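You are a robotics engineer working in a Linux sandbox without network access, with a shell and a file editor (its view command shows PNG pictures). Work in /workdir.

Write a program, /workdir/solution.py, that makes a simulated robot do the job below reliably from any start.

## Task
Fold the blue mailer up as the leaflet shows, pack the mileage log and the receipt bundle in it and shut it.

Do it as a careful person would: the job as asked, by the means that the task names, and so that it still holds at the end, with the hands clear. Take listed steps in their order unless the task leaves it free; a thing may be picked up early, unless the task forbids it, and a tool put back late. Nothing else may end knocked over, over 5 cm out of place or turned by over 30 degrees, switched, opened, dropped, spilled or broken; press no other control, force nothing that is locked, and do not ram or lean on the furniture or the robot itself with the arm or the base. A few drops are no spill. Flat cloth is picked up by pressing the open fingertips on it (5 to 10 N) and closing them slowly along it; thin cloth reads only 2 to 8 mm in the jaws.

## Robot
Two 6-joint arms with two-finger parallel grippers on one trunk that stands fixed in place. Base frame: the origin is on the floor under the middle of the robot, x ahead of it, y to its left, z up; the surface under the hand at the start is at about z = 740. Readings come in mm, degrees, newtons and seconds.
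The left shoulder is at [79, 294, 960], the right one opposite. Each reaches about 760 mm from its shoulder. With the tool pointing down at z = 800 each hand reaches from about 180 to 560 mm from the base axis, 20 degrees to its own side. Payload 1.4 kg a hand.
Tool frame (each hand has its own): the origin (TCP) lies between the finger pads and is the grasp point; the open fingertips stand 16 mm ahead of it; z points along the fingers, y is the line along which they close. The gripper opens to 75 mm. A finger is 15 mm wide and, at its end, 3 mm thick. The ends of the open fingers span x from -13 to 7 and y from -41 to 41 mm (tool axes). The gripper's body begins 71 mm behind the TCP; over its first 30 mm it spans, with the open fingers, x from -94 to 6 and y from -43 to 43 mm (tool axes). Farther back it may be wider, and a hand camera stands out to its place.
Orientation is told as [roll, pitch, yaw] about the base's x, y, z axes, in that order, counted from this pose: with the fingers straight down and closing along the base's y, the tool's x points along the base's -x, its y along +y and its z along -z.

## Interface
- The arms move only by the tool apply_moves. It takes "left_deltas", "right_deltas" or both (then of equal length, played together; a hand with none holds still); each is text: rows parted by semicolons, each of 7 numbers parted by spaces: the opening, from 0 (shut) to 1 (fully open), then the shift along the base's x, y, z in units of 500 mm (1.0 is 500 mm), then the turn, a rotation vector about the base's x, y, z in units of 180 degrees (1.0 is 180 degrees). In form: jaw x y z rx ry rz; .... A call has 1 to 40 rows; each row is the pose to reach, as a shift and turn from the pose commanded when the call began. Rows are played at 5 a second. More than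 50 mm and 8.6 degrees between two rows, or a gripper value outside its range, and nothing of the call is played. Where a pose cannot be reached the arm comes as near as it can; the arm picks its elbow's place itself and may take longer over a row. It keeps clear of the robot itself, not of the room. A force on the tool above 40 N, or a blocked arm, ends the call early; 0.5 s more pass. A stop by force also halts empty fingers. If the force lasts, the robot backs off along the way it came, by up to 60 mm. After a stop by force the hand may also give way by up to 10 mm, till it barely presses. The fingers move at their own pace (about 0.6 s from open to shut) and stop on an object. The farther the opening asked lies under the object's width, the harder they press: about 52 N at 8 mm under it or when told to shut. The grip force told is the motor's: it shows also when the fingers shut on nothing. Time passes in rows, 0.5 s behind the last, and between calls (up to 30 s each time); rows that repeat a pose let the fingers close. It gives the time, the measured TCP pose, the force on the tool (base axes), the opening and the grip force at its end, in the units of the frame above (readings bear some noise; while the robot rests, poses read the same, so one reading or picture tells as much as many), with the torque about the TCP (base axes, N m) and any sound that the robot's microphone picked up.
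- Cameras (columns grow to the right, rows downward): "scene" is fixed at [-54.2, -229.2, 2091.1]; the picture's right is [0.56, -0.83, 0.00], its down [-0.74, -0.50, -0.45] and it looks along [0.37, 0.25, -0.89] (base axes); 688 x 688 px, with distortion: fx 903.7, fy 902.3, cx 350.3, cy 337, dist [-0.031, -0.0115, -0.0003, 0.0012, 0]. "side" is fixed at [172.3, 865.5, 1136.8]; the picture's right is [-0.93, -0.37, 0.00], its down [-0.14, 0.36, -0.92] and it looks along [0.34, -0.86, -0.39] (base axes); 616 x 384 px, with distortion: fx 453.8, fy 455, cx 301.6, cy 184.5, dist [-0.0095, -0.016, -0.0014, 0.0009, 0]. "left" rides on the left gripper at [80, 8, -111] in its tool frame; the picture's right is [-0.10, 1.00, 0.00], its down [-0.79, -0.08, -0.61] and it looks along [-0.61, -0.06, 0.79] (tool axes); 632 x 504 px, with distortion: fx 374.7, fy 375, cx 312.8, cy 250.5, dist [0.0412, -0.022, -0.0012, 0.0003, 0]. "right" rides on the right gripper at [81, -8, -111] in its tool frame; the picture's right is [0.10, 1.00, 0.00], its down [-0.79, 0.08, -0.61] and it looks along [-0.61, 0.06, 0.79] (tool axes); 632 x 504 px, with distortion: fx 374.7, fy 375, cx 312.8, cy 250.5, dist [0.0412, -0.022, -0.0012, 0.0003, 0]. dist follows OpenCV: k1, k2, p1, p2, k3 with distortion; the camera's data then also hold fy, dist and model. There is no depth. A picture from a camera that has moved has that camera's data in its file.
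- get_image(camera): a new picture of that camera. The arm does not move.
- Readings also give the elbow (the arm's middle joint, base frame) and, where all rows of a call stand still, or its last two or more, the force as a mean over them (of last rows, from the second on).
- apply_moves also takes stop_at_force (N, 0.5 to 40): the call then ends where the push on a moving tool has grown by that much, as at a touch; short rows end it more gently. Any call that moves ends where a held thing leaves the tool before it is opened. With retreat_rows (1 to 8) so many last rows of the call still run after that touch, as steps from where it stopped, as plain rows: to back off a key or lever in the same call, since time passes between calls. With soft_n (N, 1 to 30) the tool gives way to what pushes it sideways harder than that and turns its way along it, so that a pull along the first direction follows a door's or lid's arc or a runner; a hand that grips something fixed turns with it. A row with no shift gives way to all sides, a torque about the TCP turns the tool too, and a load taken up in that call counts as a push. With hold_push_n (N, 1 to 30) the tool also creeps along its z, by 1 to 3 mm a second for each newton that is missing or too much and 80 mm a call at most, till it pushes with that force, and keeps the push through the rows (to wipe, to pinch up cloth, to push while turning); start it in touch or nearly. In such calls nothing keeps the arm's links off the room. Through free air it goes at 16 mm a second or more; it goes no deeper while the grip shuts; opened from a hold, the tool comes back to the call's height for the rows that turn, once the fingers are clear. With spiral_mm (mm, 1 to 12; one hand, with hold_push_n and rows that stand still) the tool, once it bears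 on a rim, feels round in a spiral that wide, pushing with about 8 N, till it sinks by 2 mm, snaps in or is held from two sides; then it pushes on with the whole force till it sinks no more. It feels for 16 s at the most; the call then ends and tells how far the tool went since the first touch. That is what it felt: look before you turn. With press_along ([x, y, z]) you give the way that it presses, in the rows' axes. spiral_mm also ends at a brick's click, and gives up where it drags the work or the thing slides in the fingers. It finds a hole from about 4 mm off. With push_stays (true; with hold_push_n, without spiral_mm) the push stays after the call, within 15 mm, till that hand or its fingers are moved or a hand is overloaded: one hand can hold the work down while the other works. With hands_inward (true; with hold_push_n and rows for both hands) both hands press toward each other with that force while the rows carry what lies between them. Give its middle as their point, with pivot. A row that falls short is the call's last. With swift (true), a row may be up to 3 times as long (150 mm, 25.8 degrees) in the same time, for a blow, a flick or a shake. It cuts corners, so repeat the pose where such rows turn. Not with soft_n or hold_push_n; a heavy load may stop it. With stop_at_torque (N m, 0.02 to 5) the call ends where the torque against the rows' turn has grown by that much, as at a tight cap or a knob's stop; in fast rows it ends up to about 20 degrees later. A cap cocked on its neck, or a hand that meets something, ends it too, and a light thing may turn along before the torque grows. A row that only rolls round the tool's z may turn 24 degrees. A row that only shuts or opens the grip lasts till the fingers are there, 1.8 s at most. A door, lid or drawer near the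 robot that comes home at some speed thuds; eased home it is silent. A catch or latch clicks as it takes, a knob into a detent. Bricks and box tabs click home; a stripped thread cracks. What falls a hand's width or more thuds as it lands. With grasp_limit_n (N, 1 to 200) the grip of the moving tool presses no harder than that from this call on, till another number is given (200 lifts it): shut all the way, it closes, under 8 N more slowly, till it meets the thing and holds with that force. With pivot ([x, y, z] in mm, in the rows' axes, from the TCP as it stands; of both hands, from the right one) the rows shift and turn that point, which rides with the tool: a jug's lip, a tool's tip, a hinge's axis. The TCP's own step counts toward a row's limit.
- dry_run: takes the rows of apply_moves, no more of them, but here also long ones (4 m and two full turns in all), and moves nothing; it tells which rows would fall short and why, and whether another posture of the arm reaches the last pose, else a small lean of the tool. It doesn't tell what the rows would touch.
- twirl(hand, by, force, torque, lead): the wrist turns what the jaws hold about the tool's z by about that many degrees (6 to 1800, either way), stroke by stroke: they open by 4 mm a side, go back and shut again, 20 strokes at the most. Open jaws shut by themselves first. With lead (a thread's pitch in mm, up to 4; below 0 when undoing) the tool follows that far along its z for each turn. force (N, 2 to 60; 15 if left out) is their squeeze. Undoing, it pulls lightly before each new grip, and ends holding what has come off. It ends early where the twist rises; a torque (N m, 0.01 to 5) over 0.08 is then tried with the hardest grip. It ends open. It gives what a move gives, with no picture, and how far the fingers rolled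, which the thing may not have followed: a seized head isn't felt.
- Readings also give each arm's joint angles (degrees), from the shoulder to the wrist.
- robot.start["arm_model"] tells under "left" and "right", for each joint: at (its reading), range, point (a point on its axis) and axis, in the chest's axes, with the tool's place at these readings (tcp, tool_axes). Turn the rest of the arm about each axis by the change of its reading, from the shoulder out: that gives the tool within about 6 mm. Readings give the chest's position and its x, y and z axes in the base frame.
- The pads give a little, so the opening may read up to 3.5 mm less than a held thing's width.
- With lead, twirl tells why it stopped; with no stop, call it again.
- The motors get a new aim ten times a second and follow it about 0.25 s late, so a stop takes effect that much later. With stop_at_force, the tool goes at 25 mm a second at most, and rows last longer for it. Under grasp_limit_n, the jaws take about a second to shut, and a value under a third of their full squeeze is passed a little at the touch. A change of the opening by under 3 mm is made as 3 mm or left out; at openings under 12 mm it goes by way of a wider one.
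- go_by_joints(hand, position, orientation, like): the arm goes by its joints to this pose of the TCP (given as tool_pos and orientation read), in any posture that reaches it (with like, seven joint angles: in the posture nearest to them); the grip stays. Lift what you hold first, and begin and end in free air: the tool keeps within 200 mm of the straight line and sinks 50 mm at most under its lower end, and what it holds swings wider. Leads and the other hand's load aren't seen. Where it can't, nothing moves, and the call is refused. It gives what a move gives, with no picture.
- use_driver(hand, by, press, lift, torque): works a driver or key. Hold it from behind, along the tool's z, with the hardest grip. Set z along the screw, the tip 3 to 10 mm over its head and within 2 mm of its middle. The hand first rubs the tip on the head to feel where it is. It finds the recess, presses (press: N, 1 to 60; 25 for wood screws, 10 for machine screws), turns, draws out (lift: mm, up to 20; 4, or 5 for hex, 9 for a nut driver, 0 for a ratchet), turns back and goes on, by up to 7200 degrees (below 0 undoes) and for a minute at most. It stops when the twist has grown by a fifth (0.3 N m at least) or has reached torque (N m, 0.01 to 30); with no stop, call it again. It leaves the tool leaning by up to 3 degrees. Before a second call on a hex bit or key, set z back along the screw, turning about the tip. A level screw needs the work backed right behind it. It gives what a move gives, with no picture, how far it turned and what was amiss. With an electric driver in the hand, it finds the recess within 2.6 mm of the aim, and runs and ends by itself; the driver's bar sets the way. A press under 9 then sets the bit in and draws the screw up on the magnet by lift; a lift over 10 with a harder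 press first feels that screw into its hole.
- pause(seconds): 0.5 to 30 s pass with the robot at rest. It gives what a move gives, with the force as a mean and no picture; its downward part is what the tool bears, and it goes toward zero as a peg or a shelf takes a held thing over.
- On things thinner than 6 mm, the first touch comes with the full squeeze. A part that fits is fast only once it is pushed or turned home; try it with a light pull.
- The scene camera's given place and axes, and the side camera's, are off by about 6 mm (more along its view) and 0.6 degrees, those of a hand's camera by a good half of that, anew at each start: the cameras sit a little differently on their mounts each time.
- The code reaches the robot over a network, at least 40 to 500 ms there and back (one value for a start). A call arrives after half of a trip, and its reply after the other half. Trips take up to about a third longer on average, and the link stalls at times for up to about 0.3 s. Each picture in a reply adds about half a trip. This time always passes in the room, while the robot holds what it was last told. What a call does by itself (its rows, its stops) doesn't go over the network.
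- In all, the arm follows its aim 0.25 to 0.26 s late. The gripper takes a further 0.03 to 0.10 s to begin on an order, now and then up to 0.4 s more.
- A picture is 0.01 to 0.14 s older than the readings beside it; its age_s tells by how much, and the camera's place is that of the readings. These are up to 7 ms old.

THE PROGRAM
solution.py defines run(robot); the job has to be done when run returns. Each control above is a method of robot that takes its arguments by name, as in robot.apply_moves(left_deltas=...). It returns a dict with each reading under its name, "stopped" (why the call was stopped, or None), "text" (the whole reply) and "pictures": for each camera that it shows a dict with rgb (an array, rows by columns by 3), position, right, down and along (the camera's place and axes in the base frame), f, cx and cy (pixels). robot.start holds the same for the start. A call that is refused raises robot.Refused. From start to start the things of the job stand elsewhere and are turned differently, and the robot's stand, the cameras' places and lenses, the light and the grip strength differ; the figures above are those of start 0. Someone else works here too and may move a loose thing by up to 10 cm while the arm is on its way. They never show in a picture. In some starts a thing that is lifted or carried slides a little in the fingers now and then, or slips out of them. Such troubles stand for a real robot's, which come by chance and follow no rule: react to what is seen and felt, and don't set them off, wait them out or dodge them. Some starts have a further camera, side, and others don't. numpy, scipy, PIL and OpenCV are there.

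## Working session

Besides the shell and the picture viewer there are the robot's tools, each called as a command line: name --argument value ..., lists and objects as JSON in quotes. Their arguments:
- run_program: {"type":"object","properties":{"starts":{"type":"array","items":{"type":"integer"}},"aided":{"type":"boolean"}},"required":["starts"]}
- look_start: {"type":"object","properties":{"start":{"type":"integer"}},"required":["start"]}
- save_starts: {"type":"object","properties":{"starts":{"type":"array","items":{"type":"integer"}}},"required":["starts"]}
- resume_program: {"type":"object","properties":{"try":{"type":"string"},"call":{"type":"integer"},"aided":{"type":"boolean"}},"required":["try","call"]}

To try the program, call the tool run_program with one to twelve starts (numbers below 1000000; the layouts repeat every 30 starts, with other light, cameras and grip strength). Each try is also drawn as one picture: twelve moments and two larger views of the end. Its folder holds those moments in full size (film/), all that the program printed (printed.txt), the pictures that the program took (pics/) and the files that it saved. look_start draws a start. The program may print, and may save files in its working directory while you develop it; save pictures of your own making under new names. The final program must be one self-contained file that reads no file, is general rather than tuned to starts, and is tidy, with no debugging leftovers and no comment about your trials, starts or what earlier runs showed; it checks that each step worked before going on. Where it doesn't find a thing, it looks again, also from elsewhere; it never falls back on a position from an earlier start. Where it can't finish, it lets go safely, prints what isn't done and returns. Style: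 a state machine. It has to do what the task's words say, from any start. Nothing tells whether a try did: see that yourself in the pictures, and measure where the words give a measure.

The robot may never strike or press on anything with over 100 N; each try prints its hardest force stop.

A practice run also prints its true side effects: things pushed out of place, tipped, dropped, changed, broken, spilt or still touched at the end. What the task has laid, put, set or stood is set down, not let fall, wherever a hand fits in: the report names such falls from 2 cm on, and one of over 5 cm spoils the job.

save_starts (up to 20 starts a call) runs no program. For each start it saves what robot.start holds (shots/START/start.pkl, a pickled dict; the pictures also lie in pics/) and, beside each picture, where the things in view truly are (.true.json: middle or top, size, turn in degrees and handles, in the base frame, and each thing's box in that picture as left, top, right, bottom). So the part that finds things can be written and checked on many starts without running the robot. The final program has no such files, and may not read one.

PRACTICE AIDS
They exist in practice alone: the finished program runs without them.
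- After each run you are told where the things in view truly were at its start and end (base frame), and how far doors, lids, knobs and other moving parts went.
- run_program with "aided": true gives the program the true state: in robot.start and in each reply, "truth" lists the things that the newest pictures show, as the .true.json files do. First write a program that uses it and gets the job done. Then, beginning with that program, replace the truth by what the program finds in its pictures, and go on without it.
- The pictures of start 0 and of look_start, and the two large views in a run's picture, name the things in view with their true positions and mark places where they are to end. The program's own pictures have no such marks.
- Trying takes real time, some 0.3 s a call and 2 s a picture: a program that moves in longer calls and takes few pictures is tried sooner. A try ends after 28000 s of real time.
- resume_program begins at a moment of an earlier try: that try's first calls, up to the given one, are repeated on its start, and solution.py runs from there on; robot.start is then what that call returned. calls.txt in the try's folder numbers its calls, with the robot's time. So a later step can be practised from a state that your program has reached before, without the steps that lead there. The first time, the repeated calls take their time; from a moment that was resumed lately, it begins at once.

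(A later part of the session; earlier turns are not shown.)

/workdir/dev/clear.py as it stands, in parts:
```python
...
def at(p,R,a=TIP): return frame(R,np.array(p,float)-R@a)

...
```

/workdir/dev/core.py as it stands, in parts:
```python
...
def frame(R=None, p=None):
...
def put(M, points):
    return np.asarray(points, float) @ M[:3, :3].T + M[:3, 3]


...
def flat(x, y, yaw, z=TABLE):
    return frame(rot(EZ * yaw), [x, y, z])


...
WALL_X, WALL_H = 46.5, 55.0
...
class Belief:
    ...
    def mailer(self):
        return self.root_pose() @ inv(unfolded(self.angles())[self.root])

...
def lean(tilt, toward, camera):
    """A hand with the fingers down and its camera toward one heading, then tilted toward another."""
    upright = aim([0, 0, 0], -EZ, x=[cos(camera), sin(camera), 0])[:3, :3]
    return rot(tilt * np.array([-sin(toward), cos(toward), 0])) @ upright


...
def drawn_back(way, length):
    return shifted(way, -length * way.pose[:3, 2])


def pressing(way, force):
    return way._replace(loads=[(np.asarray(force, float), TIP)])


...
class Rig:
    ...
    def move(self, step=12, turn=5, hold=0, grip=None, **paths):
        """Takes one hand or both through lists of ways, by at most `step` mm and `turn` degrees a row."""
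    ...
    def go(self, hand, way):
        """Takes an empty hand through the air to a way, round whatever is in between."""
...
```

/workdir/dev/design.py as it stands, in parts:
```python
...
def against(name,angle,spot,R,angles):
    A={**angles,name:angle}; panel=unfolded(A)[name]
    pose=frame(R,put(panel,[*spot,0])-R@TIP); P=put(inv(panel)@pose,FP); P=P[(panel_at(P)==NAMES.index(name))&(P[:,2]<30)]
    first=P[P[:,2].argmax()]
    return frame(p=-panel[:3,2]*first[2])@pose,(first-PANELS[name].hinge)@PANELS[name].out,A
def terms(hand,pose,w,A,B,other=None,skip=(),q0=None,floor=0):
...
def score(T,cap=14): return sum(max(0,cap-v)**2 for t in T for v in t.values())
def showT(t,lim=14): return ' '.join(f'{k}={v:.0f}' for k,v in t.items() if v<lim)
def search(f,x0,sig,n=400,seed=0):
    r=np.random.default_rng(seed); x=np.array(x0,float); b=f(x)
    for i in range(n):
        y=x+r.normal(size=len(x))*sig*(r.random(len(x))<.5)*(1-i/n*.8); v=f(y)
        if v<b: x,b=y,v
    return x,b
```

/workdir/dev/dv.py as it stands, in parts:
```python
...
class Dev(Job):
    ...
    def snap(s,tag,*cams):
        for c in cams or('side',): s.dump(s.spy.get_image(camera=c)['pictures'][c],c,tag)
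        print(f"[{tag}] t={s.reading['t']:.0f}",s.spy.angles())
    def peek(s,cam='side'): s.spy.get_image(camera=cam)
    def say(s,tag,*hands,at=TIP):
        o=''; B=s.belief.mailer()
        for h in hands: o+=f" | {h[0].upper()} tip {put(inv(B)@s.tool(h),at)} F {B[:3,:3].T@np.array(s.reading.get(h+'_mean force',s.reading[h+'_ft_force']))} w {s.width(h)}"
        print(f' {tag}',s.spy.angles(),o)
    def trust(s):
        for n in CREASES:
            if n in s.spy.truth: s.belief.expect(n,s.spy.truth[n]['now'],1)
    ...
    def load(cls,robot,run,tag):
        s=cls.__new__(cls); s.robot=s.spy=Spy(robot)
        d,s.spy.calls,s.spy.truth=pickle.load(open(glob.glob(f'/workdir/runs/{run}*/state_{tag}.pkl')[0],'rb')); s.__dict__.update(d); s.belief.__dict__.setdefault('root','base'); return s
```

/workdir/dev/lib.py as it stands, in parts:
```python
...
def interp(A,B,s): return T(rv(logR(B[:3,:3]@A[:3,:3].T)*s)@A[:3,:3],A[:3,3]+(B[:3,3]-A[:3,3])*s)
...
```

View /workdir/pics/v.png

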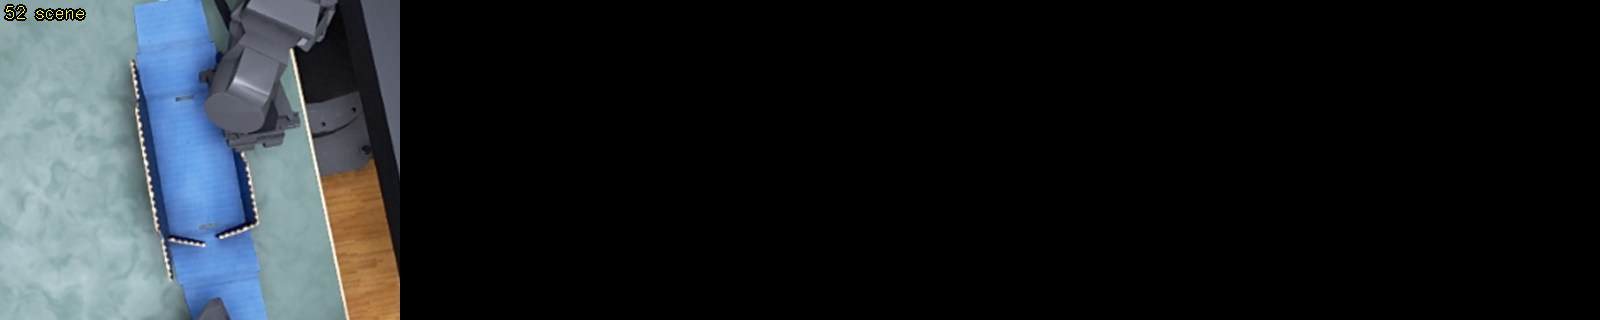

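```bash
cd /workdir; ls runs/053_start27/film; tail -n 14 runs/053_start27/calls.txt | cut -c1-150; python3 -c "
import pickle
p=pickle.load(open('runs/053_start27/snap_052_scene.pkl','rb'))
print(p['fresh']); print({k:v.get('now') for k,v in p['truth'].items()})"
```

```text
00_228s.png
01_241s.png
02_241s.png
03_257s.png
04_257s.png
05_262s.png
06_262s.png
07_273s.png
08_273s.png
09_288s.png
10_288s.png
11_292s.png
138 262.1 s get_image
139 262.3 s get_image
140 267.1 s apply_moves
141 271.1 s apply_moves
142 272.7 s apply_moves
143 272.8 s get_image
144 274.5 s apply_moves
145 283.2 s apply_moves
146 284.2 s apply_moves
147 285.6 s apply_moves
148 288.2 s apply_moves
149 288.3 s get_image
150 289.8 s apply_moves
151 291.7 s apply_moves
['blue mailer', 'mileage log', 'inside', 'receipt bundle', 'right front ear', 'front wall', 'right outer wall', 'left lid wing', 'right wall top', 'right back ear', 'back wall', 'right inner wall', 'left inner wall', 'right lid wing', 'left front ear', 'lid']
{'blue mailer': None, 'mileage log': None, 'inside': None, 'receipt bundle': None, 'front wall': 89.4, 'right front ear': 0.0, 'right outer wall': 0.4, 'left front ear': 77.1, 'back wall': 79.3, 'left outer wall': 7.0, 'right wall top': -0.0, 'right back ear': -6.3, 'left wall top': 0.9, 'right inner wall': -0.0, 'left back ear': 69.9, 'left inner wall': 1.0, 'records tray': None, 'left lid wing': 0.5, 'lid': 0.8, 'right lid wing': 0.0, 'tuck flap': -0.0}
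```

View /workdir/runs/053_start27/film.png

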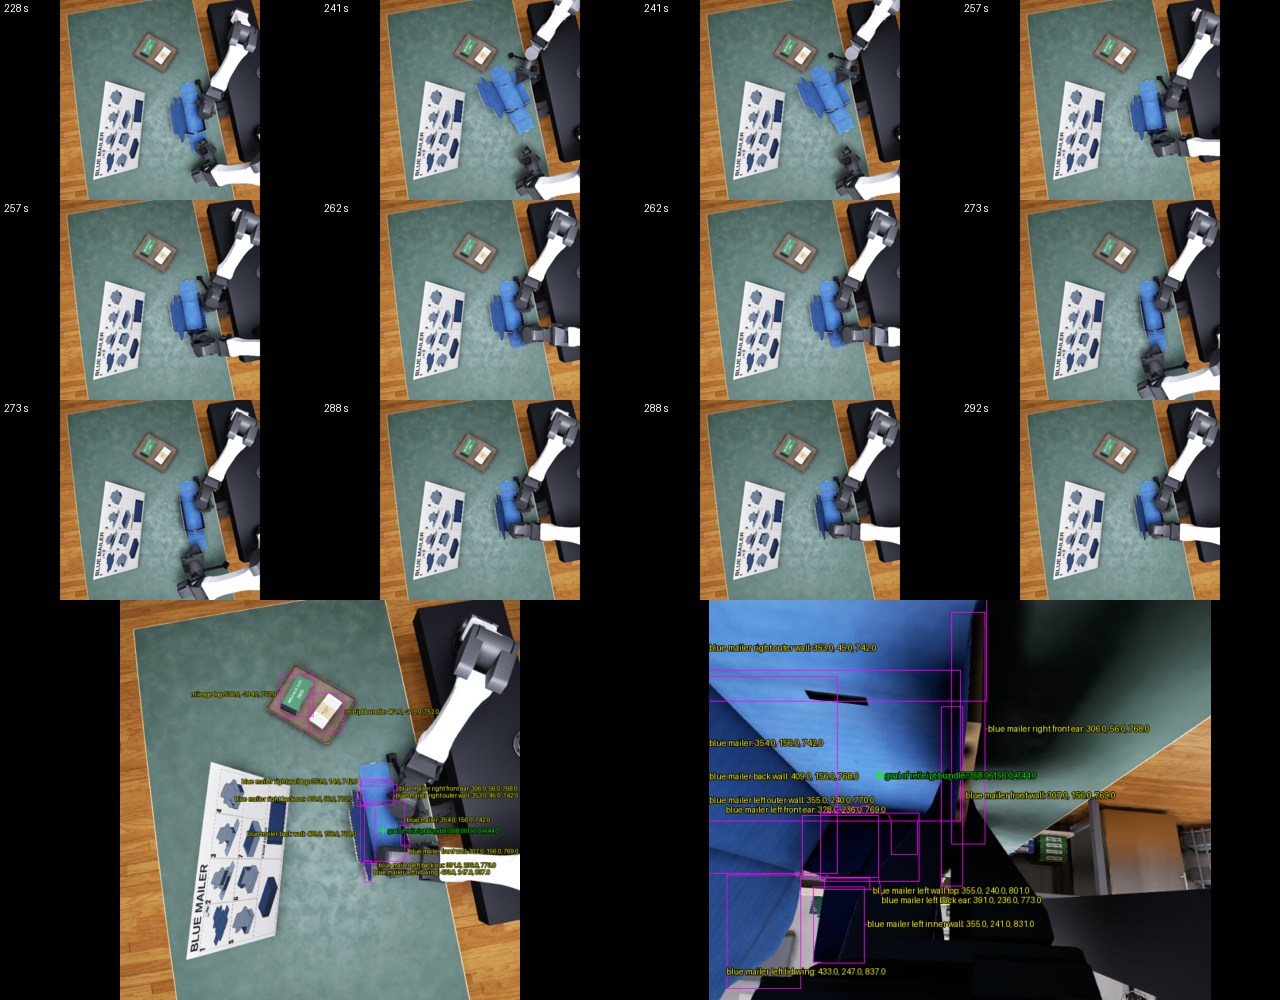

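```bash
cd /workdir; ls runs/040_start27 | grep -v snap | tr '\n' ' '; cat runs/040_start27/log.txt | cut -c1-220; cat runs/039_start27/log.txt | cut -c1-200
```

```text
calls.txt film film.png log.txt pics printed.txt solution.py state_back.pkl state_pinched.pkl state_under.pkl   look 10 left 79/84 at [343.1 118.2 948.4] 55 tilt 10  | TRUE box [350.0, 118.0, 948.0] 55 tilt 10 
  box [350.0, 118.0, 949.0] 55 tilt 11   | R tip [-27.4   1.2   1.2] F [-2.  -0.   0.2] w 2.2
CP pinched call 31 t 82.2
shut 83.6 0.0 0.0
pause 85.7 0.0 0.1
pause 87.8 0.0 0.0
pause 89.8 0.0 0.0
limit 91.7 0.0 0.1
wide 97.7 0.0 0.1
shut 104.3 0.0 0.0
up 105.9 0.0 0.0
  box [355.0, 125.0, 984.0] 55 tilt 5   | L tip [ 2.5 76.7  1.3] F [-3.5  1.3 -7.2] w 0.0 | R tip [-27.4   1.2   1.2] F [1.9 0.4 1.7] w 2.2
  look 11 left 83/83 at [348.7 126.9 984.5] 55 tilt 6  | TRUE box [355.0, 125.0, 984.0] 55 tilt 5 
  box [355.0, 125.0, 984.0] 55 tilt 5   | R tip [-29.8   0.6  -0.5] F [1.8 0.4 1.7] w 2.2
  look 12 left 36/101 at [ 353.5   62.4 1060.7] 80 tilt 83  | TRUE box [353.0, 56.0, 1057.0] 20 tilt 85 
[under] t=122 box [353.0, 56.0, 1057.0] 20 tilt 85 
CP under call 45 t 121.5
[30] t=124 box [363.0, 55.0, 1058.0] 63 tilt 73 bw=12
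  box [363.0, 55.0, 1058.0] 63 tilt 73 bw=12  | L tip [97.5 44.5 16.8] F [-0.6  2.  -1. ] w 0.0 | R tip [-28.6   0.9  -2.5] F [-0.6 -0.5  2.6] w 2.2
   fix [-3.3  0.4  7.6]
[60] t=126 box [368.0, 53.0, 1062.0] 71 tilt 58 bw=45
  box [368.0, 53.0, 1062.0] 71 tilt 58 bw=45  | L tip [80.7 42.3 44. ] F [ 3.1 -2.2 -5.5] w 0.0 | R tip [-28.6   0.9  -2.5] F [-4.2 -0.7  3.1] w 2.2
   fix [-8.1  2.6  9.5]
[90] t=128 box [357.0, 59.0, 1060.0] 76 tilt 43 bw=101
  box [357.0, 59.0, 1060.0] 76 tilt 43 bw=101  | L tip [38.7 46.6 68.3] F [ 3.  -0.6 -0.7] w 0.0 | R tip [-28.6   0.9  -2.5] F [-3.7  0.2 -3.1] w 2.2
   fix [-0.3  1.3 -1.5]
[120] t=130 box [354.0, 64.0, 1059.0] 78 tilt 29 bw=134
  box [354.0, 64.0, 1059.0] 78 tilt 29 bw=134  | L tip [10.7 48.8 51.2] F [1.3 0.3 0.2] w 0.0 | R tip [-28.6   0.9  -2.5] F [-2.  -0.8 -5.5] w 2.2
   fix [ 8.6 -1.7 -3.7]
[140] t=132 box [355.0, 64.0, 1055.0] 79 tilt 19 bw=138 lbe=-5
  box [355.0, 64.0, 1055.0] 79 tilt 19 bw=138 lbe=-5  | L tip [ 6.5 40.9 47.7] F [ 1.4 -0.8  6.5] w 0.0 | R tip [-28.6   0.9  -2.5] F [-2.8  1.1 -4.6] w 2.2
   fix [  9.2   1.5 -12.2]
[150] t=134 box [354.0, 63.0, 1049.0] 79 tilt 15 bw=142 lbe=-14
  box [354.0, 63.0, 1049.0] 79 tilt 15 bw=142 lbe=-14  | L tip [ 3.1 41.8 44. ] F [ 2.5 -1.5  9.8] w 0.0 | R tip [-28.6   0.9  -2.5] F [-3.8  2.6 -6.2] w 2.2
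   fix [  7.9   4.1 -23.6]
[150] t=134 box [354.0, 63.0, 1048.0] 79 tilt 16 bw=143 lbe=-18
  box [354.0, 63.0, 1048.0] 79 tilt 16 bw=143 lbe=-18  | L tip [ 1.8 42.6 42.4] F [ 3.9 -0.2  9.6] w 0.0 | R tip [-28.6   0.9  -2.5] F [-2.5  0.2 -6.5] w 2.2
   fix [  7.8   6.  -33.8]
[150] t=135 box [354.0, 63.0, 1044.0] 79 tilt 16 bw=145 lbe=-22
  box [354.0, 63.0, 1044.0] 79 tilt 16 bw=145 lbe=-22  | L tip [ 0.5 43.6 40.6] F [ 3.5 -0.9  9.9] w 0.0 | R tip [-28.6   0.9  -2.5] F [-2.2  1.3 -8.4] w 2.2
   fix [  8.7   7.1 -42.5]
[end] t=140 box [355.0, 60.0, 1057.0] 72 tilt 58 bw=81 lbe=-8 rbe=-8
CP back call 63 t 140.0
CP cal call 16 t 40.6
  look 8 left 101/101 at [369.4  92.9 741.5] -7 tilt 0  | TRUE box [377.0, 93.0, 741.0] -8 tilt 0 
 slot box [377.0, 94.0, 741.0] -8 tilt 0   | L tip [-0.1 78.3 -0.1] F [ 0.8 -0.2  3.1] w 0.0
[aloft] t=65 box [352.0, 119.0, 947.0] 49 tilt 10 
CP aloft call 25 t 65.0
  look 10 left 78/83 at [345.3 121.1 947.8] 50 tilt 10  | TRUE box [352.0, 119.0, 947.0] 49 tilt 10 
[-42] t=78 box [352.0, 120.0, 946.0] 49 tilt 11 
  box [352.0, 120.0, 946.0] 49 tilt 11   | R tip [-44.3   0.2   1.7] F [-0.6  0.8 -0.1] w 24.0
[-36] t=79 box [352.0, 120.0, 946.0] 49 tilt 11 
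  box [352.0, 120.0, 946.0] 49 tilt 11   | R tip [-36.8   1.1   2. ] F [-0.9  0.2  0.9] w 24.0
[-30] t=80 box [351.0, 120.0, 946.0] 49 tilt 11 
  box [351.0, 120.0, 946.0] 49 tilt 11   | R tip [-30.9   0.4   3.5] F [-0.6 -0.3  0.5] w 24.0
[-24] t=82 box [353.0, 121.0, 945.0] 49 tilt 10 
  box [353.0, 121.0, 945.0] 49 tilt 10   | R tip [-28.1   0.4   2.8] F [-2.3 -0.8 -0.5] w 24.0
[-18] t=83 box [357.0, 127.0, 943.0] 50 tilt 9 
  box [357.0, 127.0, 943.0] 50 tilt 9   | R tip [-26.1  -0.    1.1] F [-3.8  0.3  0.4] w 24.0
[pinched] t=88 box [363.0, 133.0, 974.0] 50 tilt 6 
  box [363.0, 133.0, 974.0] 50 tilt 6   | R tip [-26.   -0.2   2.7] F [1.3 1.3 1.8] w 2.2
  look 18 left 83/85 at [355.9 134.8 973.3] 51 tilt 6  | TRUE box [363.0, 133.0, 974.0] 50 tilt 6 
  box [363.0, 133.0, 974.0] 50 tilt 6   | R tip [-28.2  -0.6   1.6] F [1.2 1.2 1.9] w 2.2
CP pinched call 44 t 87.9
  look 19 scene 272/276 at [344.7 112.2 937.8] 46 tilt 60  | TRUE box [351.0, 113.0, 935.0] 18 tilt 60 
[under] t=100 box [351.0, 113.0, 935.0] 17 tilt 60 
CP under call 49 t 99.6
[30] t=102 box [368.0, 112.0, 950.0] 34 tilt 53 bw=10
  box [368.0, 112.0, 950.0] 34 tilt 53 bw=10  | L tip [90.7 55.6  9.8] F [-2.7 -1.2 -3.2] w 0.0 | R tip [-21.9   3.7   3.9] F [-1.2  0.6  3.6] w 2.2
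lution.py", line 6, in run
    try: exp.run(robot)
         ~~~~~~~^^^^^^^
  File "/workdir/dev/exp.py", line 10, in run
    g.turn_back_wall(A); g.snap(A[-1]); b.expect('back wall',A[-1],1); g.say('','left','right')
    ~~~~~~~~~~~~~~~~^^^
  File "/workdir/dev/core.py", line 884, in turn_back_wall
    self.move(left=left, right=right, step=12, turn=6)
    ~~~~~~~~~^^^^^^^^^^^^^^^^^^^^^^^^^^^^^^^^^^^^^^^^^
  File "/workdir/dev/core.py", line 675, in move
    q = self.order_for(hand, way, last[hand][2])
  File "/workdir/dev/core.py", line 664, in order_for
    raise Trouble(f'the {hand} hand cannot reach {way.pose[:3, 3].round()}')
core.Trouble: the left hand cannot reach [ 394.  206. 1005.]
```

```bash
cd /workdir/dev; cat > t1.py <<'E'
from design import *
B=flat(345,165,0)
import sys
Rt=lambda lean_,Y:(at([-46.5,Y,17],lean(lean_,-90,-90)),2)
for wall,x0 in(('back',[52,95,185,45,125,170]),('front',[45,100,110,45,75,90])):
    name=f'left {wall} ear'; spot=[70.5*(1 if wall=='back' else -1),111]
    def ev(x):
        T=[];q=None
        for a in(0,40,80,120,145,168):
            A={'front wall':90,'back wall':np.interp(a,[0,40,90,168],[78,88,85,66]) if wall=='back' else 76}
            if wall=='front': A['left back ear']=90
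            s=a/160; R=lean(*(np.array(x[:3])*(1-s)+np.array(x[3:])*s)); pose,lever,AA=against(name,a,spot,R,A)
            t,q=terms('left',pose,0,AA,B,Rt(30,-52),(name,),q); t['lever']=lever-12; T.append(t)
            if a==0: t['lim0']=terms('left',frame(p=-45*pose[:3,2])@pose,0,AA,B,None,(name,),q)[0]['lim']
        return T
    x,v=min((search(lambda x:score(ev(x)),x0,np.array([8,15,25]*2),250,s) for s in(0,1)),key=lambda r:r[1]); print(wall,x.round(),v)
    for t in ev(x): print('  ',showT(t))
E
time python3 t1.py
```

```text
back [ 49. 100. 209.  48. 155. 198.] 76.50026651958608
   
   
   llw7=14
   trunk=13
   
   b0=13 bw2=5 l3=13 hand=14
front [ 39. 119.  97.  50.  70.  86.] 74.2927817903593
   
   low8=14
   low8=13
   b0=13
   b0=13
   b0=13 fw1=6 lbe6=13 liw10=12 lim=14 hand=11
real	0m25.890s
user	0m26.017s
sys	0m0.036s
```

```bash
cd /workdir/dev; cat > exp.py <<'E'
from dv import *
def run(robot):
    g=Dev.load(robot,'052','rolled'); b=g.belief; h='left'; g.trust()
    def st(t,h=h): g.peek(); g.say(t,h,'right')
    W=lambda a,gap=0:g.against('back wall',a,[WALL_X+42,66],lean(58,80,170),gap)._replace(loads=())
    g.go(h,drawn_back(W(64,12),45)); g.move(left=[W(64,12),W(64)],hold=1); st('by')
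    R=g.goal['right']; X=b.mailer()[:3,0]; at=put(inv(R.pose)@b.mailer(),[-46,66,40])
    for f,a in((2,68),(4,72),(7,76),(10,80),(14,84)):
        g.move(left=[pressing(W(a),-f*X)],right=[R._replace(loads=list(R.loads)+[(.8*f*X,at)])],hold=2); st(f)
    g.snap('max'); g.move(left=[W(84)],right=[R]); g.move(left=[drawn_back(W(84),50)]); g.snap('off')
E
python3 fake.py 2>&1| uniq -w 8 -c
```

```text
      1 by t=317  L [74.9 66.  34.4] q[ -8  64  72  69  38 -32]: bw=1f lbe=2f llw=-12b  R [-44.6 -44.5  19.2] q[ 54  44 100  14  74 -28]: fw=-3f gap 86
      1 2 t=318  L [71.4 66.  36.7] q[ -8  64  74  70  39 -32]: bw=-2f l=4f lbe=-1f llw=-11b  R [-44.6 -44.5  19.2] q[ 54  44 100  13  75 -28]: fw=-3f gap 89
      1 4 t=320  L [68.  66.  38.7] q[ -8  63  76  72  40 -32]: bw=-4f l=2f lbe=-3f llw=-13b  R [-44.6 -44.5  19.2] q[ 53  44 100  12  77 -27]: fw=-3f gap 86
      1 7 t=322  L [64.4 66.  40.3] q[ -8  62  78  74  41 -32]: bw=-4f l=1f lbe=-3f llw=-13b  R [-44.6 -44.5  19.2] q[ 52  43 100  10  80 -26]: fw=-3f gap 83
      1 10 t=323  L [60.8 66.  41.6] q[ -8  62  80  76  43 -32]: bw=-3f l=-0f lbe=-4f llw=-13b  R [-44.6 -44.5  19.2] q[ 51  43  99   8  82 -26]: fw=-3f gap 79
      1 14 t=325  L [57.6 66.  42.6] q[ -7  62  82  80  44 -32]: bw=-3f l=-1f lbe=-5f llw=-13b  R [-44.6 -44.5  19.2] q[ 50  43  99   6  86 -24]: fw=-3f gap 81
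      1 max t=325  L [57.6 66.  42.6] q[ -7  62  82  80  44 -32]: bw=-3f l=-1f lbe=-5f llw=-13b  R [-44.6 -44.5  19.2] q[ 50  43  99   6  86 -24]: fw=-3f gap 81
      1 off t=329  L [ 65.  107.8  69.1] q[-13  62  70  80  41 -40]: llw=-1f  R [-44.6 -44.5  19.2] q[ 54  44 100  14  74 -28]: fw=-3f gap 103
      1 cpu 0.3
```

```bash
cd /workdir; ls; ls src dev runs | head -120; wc -l src/*.py; cat dev/exp.py
```

```text
dev
lg
pics
runs
shots
solution.py
src
start0
dev:
__pycache__
avg.py
body.py
cal22.pkl
calfit.py
calfit2.py
clear.py
core.py
dbg.py
design.py
dv.py
exp.py
fake.py
fitk.py
lagfit.py
lagfit2.py
lagfit3.py
lib.py
mk.py
opt.py
p1.py
p2.py
p3.py
p4.py
rect.py
sheet.py
t1.py
t2.py
t3.py
tips.py
top.py
top2.py
vis0.py

runs:
003_start0
004_start0
005_start22
006_start22
007_start22
008_start22
009_start22
010_start22
011_start22
012_start22
013_start22
014_start22
015_start22
016_start22
017_start27
018_start27
019_start27
020_start27
021_start27
022_start27
023_start27
024_start27
025_start27
026_start27
027_start12
027_start27
028_start27
029_start12
029_start27
030_start27
031_start27
032_start27
033_start27
034_start25
035_start25
036_start27
037_start27
038_start27
039_start27
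040_start27
041_start27
042_start27
043_start27
044_start27
045_start27
046_start27
047_start27
048_start27
049_start27
050_start27
051_start27
052_start27
053_start27

src:
a_geom.py
b_mailer.py
c_vision.py
d_rig.py
e_steps.py
  142 src/a_geom.py
  146 src/b_mailer.py
  289 src/c_vision.py
  271 src/d_rig.py
  255 src/e_steps.py
 1103 total
from dv import *
def run(robot):
    g=Dev.load(robot,'052','rolled'); b=g.belief; h='left'; g.trust()
    def st(t,h=h): g.peek(); g.say(t,h,'right')
    W=lambda a,gap=0:g.against('back wall',a,[WALL_X+42,66],lean(58,80,170),gap)._replace(loads=())
    g.go(h,drawn_back(W(64,12),45)); g.move(left=[W(64,12),W(64)],hold=1); st('by')
    R=g.goal['right']; X=b.mailer()[:3,0]; at=put(inv(R.pose)@b.mailer(),[-46,66,40])
    for f,a in((2,68),(4,72),(7,76),(10,80),(14,84)):
        g.move(left=[pressing(W(a),-f*X)],right=[R._replace(loads=list(R.loads)+[(.8*f*X,at)])],hold=2); st(f)
    g.snap('max'); g.move(left=[W(84)],right=[R]); g.move(left=[drawn_back(W(84),50)]); g.snap('off')
```

```bash
cd /workdir; cat src/a_geom.py src/b_mailer.py
```

```text
import functools
import itertools
import math
import re
from collections import namedtuple

import cv2
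import numpy as np
from numpy.linalg import inv, norm
from scipy.spatial import ConvexHull
from scipy.spatial.distance import cdist

TABLE = 740.0
HANDS = ('left', 'right')
OTHER = {'left': 'right', 'right': 'left'}
SIDE = {'left': 1, 'right': -1}
EX, EY, EZ = np.eye(3)


class Trouble(Exception):
    """A step did not work out."""


# ---------------------------------------------------------------- geometry (mm, degrees)

def sin(a):
    return math.sin(math.radians(a))


def cos(a):
    return math.cos(math.radians(a))


def unit(v):
    v = np.asarray(v, float)
    return v / norm(v, axis=-1, keepdims=True)


def rot(vector):
    return cv2.Rodrigues(np.radians(np.asarray(vector, float)))[0]


def rotvec(R):
    return np.degrees(cv2.Rodrigues(np.ascontiguousarray(R[:3, :3]))[0].ravel())


def frame(R=None, p=None):
    M = np.eye(4)
    if R is not None:
        M[:3, :3] = R
    if p is not None:
        M[:3, 3] = p
    return M


def about(point, vector):
    R = rot(vector)
    return frame(R, point - R @ point)


def put(M, points):
    return np.asarray(points, float) @ M[:3, :3].T + M[:3, 3]


def between(A, B, s):
    return frame(rot(s * rotvec(B[:3, :3] @ A[:3, :3].T)) @ A[:3, :3], A[:3, 3] + s * (B[:3, 3] - A[:3, 3]))


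def apart(A, B):
    return norm(A[:3, 3] - B[:3, 3]), norm(rotvec(A[:3, :3] @ B[:3, :3].T))


def heading(v):
    return math.degrees(math.atan2(v[1], v[0]))


def flat(x, y, yaw, z=TABLE):
    return frame(rot(EZ * yaw), [x, y, z])


def squared_up(R):
    u, _, vt = np.linalg.svd(R)
    return u @ vt


DOWN = np.diag([-1.0, 1.0, -1.0])


def from_rpy(rpy):
    return rot(EZ * rpy[2]) @ rot(EY * rpy[1]) @ rot(EX * rpy[0]) @ DOWN


# ---------------------------------------------------------------- arm

JOINTS = [0, 1, 3, 4, 5, 6]
SERVO_STIFFNESS = np.array([80, 80, 80, 10, 10, 10.0])  # N m per radian
TIP = np.array([1.0, 0.0, 16.0])


class Arm:
    """Kinematics of one arm as its motors read it."""

    def __init__(self, model, chest):
        self.at = np.array(model['at'], float)[JOINTS]
        self.limits = np.array(model['range'], float)[JOINTS]
        self.points = np.array(model['point'], float)[JOINTS] + chest
        self.axes = unit(np.array(model['axis'], float)[JOINTS])
        self.tool = frame(squared_up(np.array(model['tool_axes'], float).T), np.array(model['tcp']) + chest)

    def chain(self, q):
        """Tool pose, and a point on and the direction of each joint's axis."""
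        M, points, axes = np.eye(4), [], []
        for point, axis, turn in zip(self.points, self.axes, q - self.at):
            points.append(put(M, point))
            axes.append(M[:3, :3] @ axis)
            M = M @ about(point, axis * turn)
        return M @ self.tool, np.array(points), np.array(axes)

    def forward(self, q):
        return self.chain(q)[0]

    def solve(self, pose, q):
        """Joint angles near q for a pose, and what is left of the error."""
        for _ in range(40):
            M, points, axes = self.chain(q)
            error = np.r_[pose[:3, 3] - M[:3, 3], 200 * np.radians(rotvec(pose[:3, :3] @ M[:3, :3].T))]
            if np.abs(error).max() < 0.03:
                break
            J = np.vstack([np.cross(axes, M[:3, 3] - points).T, 200 * axes.T])
            step = np.degrees(np.linalg.solve(J.T @ J + 25 * np.eye(6), J.T @ error))
            q = np.clip(q + step * min(1, 25 / np.abs(step).max()), *self.limits.T)
        return q, norm(error)

    def spare(self, q):
        """Degrees left to the nearest joint limit."""
        return np.minimum(q - self.limits[:, 0], self.limits[:, 1] - q).min()

    def give(self, q, force, at):
        """How far the soft joints give way while the tool's point `at` pushes with a force."""
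        M, points, axes = self.chain(q)
        return np.degrees(np.cross(axes, put(M, at) - points) @ force / 1000 / SERVO_STIFFNESS)


# ---------------------------------------------------------------- mailer
# Its frame: origin under the middle of the base, x toward the lid, y to the left, z up.

CARD = 3.0
WALL_X, WALL_H = 46.5, 55.0
EAR_Y, OUTER_Y, TOP_Y, INNER_Y, STRIP_END = 79.9, 83.3, 138.3, 145.2, 198.0
LID_X, TUCK_X, WING_Y = 101.5, 191.0, 72.0

# hinge: a point of the crease; out: the way the panel runs from it; cuts: its cut edges, counterclockwise.
Panel = namedtuple('Panel', 'parent hinge out outline cuts')


def both_sides(half):
    return [(x, -y) for x, y in half[::-1] if y] + half


def build_panels():
    panels = {}

    def add(name, parent, hinge, out, cuts, sx=1, sy=1):
        cuts = [np.array(cut, float)[::sx * sy] * [sx, sy] for cut in cuts[::sx * sy]]
        panels[name] = Panel(parent, np.array([hinge[0] * sx, hinge[1] * sy, CARD / 2]),
                             np.array([out[0] * sx, out[1] * sy, 0.0]), np.vstack(cuts), cuts)

    def corners(*points):
        return [[p] for p in points]

    add('base', None, (0, 0), (1, 0),
        corners((WALL_X, -OUTER_Y), (WALL_X, OUTER_Y), (-WALL_X, OUTER_Y), (-WALL_X, -OUTER_Y)))
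    rim = both_sides([(90.7, 0), (91.5, 4.2), (93.8, 7.8), (97.3, 10.1), (101.5, 11), (101.5, EAR_Y)])
    add('front wall', 'base', (WALL_X, 0), (1, 0), [[(WALL_X, -EAR_Y)], rim, [(WALL_X, EAR_Y)]], sx=-1)
    add('back wall', 'base', (WALL_X, 0), (1, 0),
        corners((WALL_X, -EAR_Y), (LID_X, -EAR_Y), (LID_X, EAR_Y), (WALL_X, EAR_Y)))
    add('lid', 'back wall', (LID_X, 0), (1, 0),
        corners((LID_X, -WING_Y), (TUCK_X, -WING_Y), (TUCK_X, WING_Y), (LID_X, WING_Y)))
    add('tuck flap', 'lid', (TUCK_X, 0), (1, 0),
        [both_sides([(241, 43), (238.7, 53), (233.5, 60.5), (226, 65.4), (217, 67), (TUCK_X, 67)])])
    ear = [(99.3, EAR_Y), (98.6, 97), (84, 122), (54, 122), (50, 118), (50, EAR_Y)]
    wing = [(185.3, WING_Y), (170, 117.5), (143, 117.5), (135, 112.5), (128, 107.5), (121, 101.8), (115.5, 96.3),
            (111, 90.5), (107.8, 85.5), (105.6, 79), (104.8, WING_Y)]
    for hand, s in SIDE.items():
        add(hand + ' front ear', 'front wall', (0, EAR_Y), (0, 1), [ear], sx=-1, sy=s)
        add(hand + ' back ear', 'back wall', (0, EAR_Y), (0, 1), [ear], sy=s)
        add(hand + ' lid wing', 'lid', (0, WING_Y), (0, 1), [wing], sy=s)
        add(hand + ' outer wall', 'base', (0, OUTER_Y), (0, 1),
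            [[(48, OUTER_Y), (48, TOP_Y)], [(-48, TOP_Y), (-48, OUTER_Y)]], sy=s)
        add(hand + ' wall top', hand + ' outer wall', (0, TOP_Y), (0, 1),
            [[(44, TOP_Y), (44, INNER_Y)], [(-44, INNER_Y), (-44, TOP_Y)]], sy=s)
        add(hand + ' inner wall', hand + ' wall top', (0, INNER_Y), (0, 1),
            [[(44, INNER_Y), (41, STRIP_END), (11, STRIP_END)], [(-11, STRIP_END), (-41, STRIP_END), (-44, INNER_Y)]],
            sy=s)
    return panels


PANELS = build_panels()
NAMES = list(PANELS)
CREASES = NAMES[1:]


def lineage(name):
    return [] if name == 'base' else lineage(PANELS[name].parent) + [name]


def unfolded(angles):
    """Each panel's pose in the mailer's frame, given the fold angles by name."""
    poses = {'base': np.eye(4)}
    for name in CREASES:
        panel = PANELS[name]
        poses[name] = poses[panel.parent] @ about(panel.hinge, np.cross(panel.out, EZ) * angles.get(name, 0))
    return poses


def edge_samples(spacing=4.0):
    """Points along all cut edges of the flat blank: panel number, place, outward direction."""
    which, places, outward = [], [], []
    slots = [np.array([(-11, s * 76.3 - 2.5), (-11, s * 76.3 + 2.5), (11, s * 76.3 + 2.5), (11, s * 76.3 - 2.5),
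                       (-11, s * 76.3 - 2.5)]) for s in (1, -1)]
    for k, name in enumerate(NAMES):
        for cut in slots if name == 'base' else PANELS[name].cuts:
            for a, b in zip(cut, cut[1:]):
                n = max(1, int(norm(b - a) / spacing))
                for i in range(n):
                    which.append(k)
                    places.append([*(a + (b - a) * (i + 0.5) / n), CARD / 2])
                    outward.append(np.cross([*unit(b - a), 0], EZ))
    return np.array(which), np.array(places), np.array(outward)


def panel_map():
    """The flat blank at two pixels a millimetre, each pixel holding its panel's number (255 outside)."""
    image = np.full((1000, 1000), 255, np.uint8)
    for k, name in enumerate(NAMES):
        cv2.fillPoly(image, [np.round((PANELS[name].outline + 250) * 2).astype(np.int32)], k)
    return image


EDGE_PANEL, EDGE_PLACE, EDGE_OUT = edge_samples()
PANEL_MAP = panel_map()
CARRIED = np.array([[crease in lineage(name) for crease in CREASES] for name in NAMES], int)


def panel_at(points):
    index = np.clip(np.round((points[..., :2] + 250) * 2), 0, 999).astype(int)
    return PANEL_MAP[index[..., 1], index[..., 0]]


def first_hit(poses, eye, targets):
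    """For rays from the eye: the share of the way to each target at which they meet a panel, and which."""
    share, which = np.full(len(targets), np.inf), np.full(len(targets), -1)
    for k, name in enumerate(NAMES):
        back = inv(poses[name])
        start, way = put(back, eye), (targets - eye) @ back[:3, :3].T
        s = (CARD / 2 - start[2]) / np.where(np.abs(way[:, 2]) < 1e-6, 1e-6, way[:, 2])
        hit = (s > 0) & (s < share) & (panel_at(start + way * s[:, None]) == k)
        share[hit], which[hit] = s[hit], k
    return share, which



def face_samples(step=10):
    places = np.mgrid[-100:241:step, -195:196:step].reshape(2, -1).T.astype(float)
    places = places[panel_at(places) != 255]
    return np.r_[panel_at(places), EDGE_PANEL[::2]], np.vstack([np.c_[places, [CARD / 2] * len(places)], EDGE_PLACE[::2]])


FACE_PANEL, FACE_PLACE = face_samples()


def card_points(angles):
    """Points all over the card, in the mailer's frame."""
    poses = np.array(list(unfolded(angles).values()))[FACE_PANEL]
    return np.einsum('nij,nj->ni', poses[:, :3, :3], FACE_PLACE) + poses[:, :3, 3]


def fold_axes(name, angle):
    """At a fold angle: the way the panel runs from its crease and the way it folds, in its parent's frame."""
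    out = PANELS[name].out
    return out * cos(angle) + EZ * sin(angle), EZ * cos(angle) - out * sin(angle)


def crease_moment(name, angle):
    """N mm that it takes to fold a crease this far."""
    length = {'wall': 160 if 'outer' not in name and 'inner' not in name else 92, 'lid': 144, 'flap': 134, 'ear': 49,
              'wing': 80, 'top': 88}[name.split()[-1]]
    return 1.3 * length * max(0, min(1, angle / 15))
```

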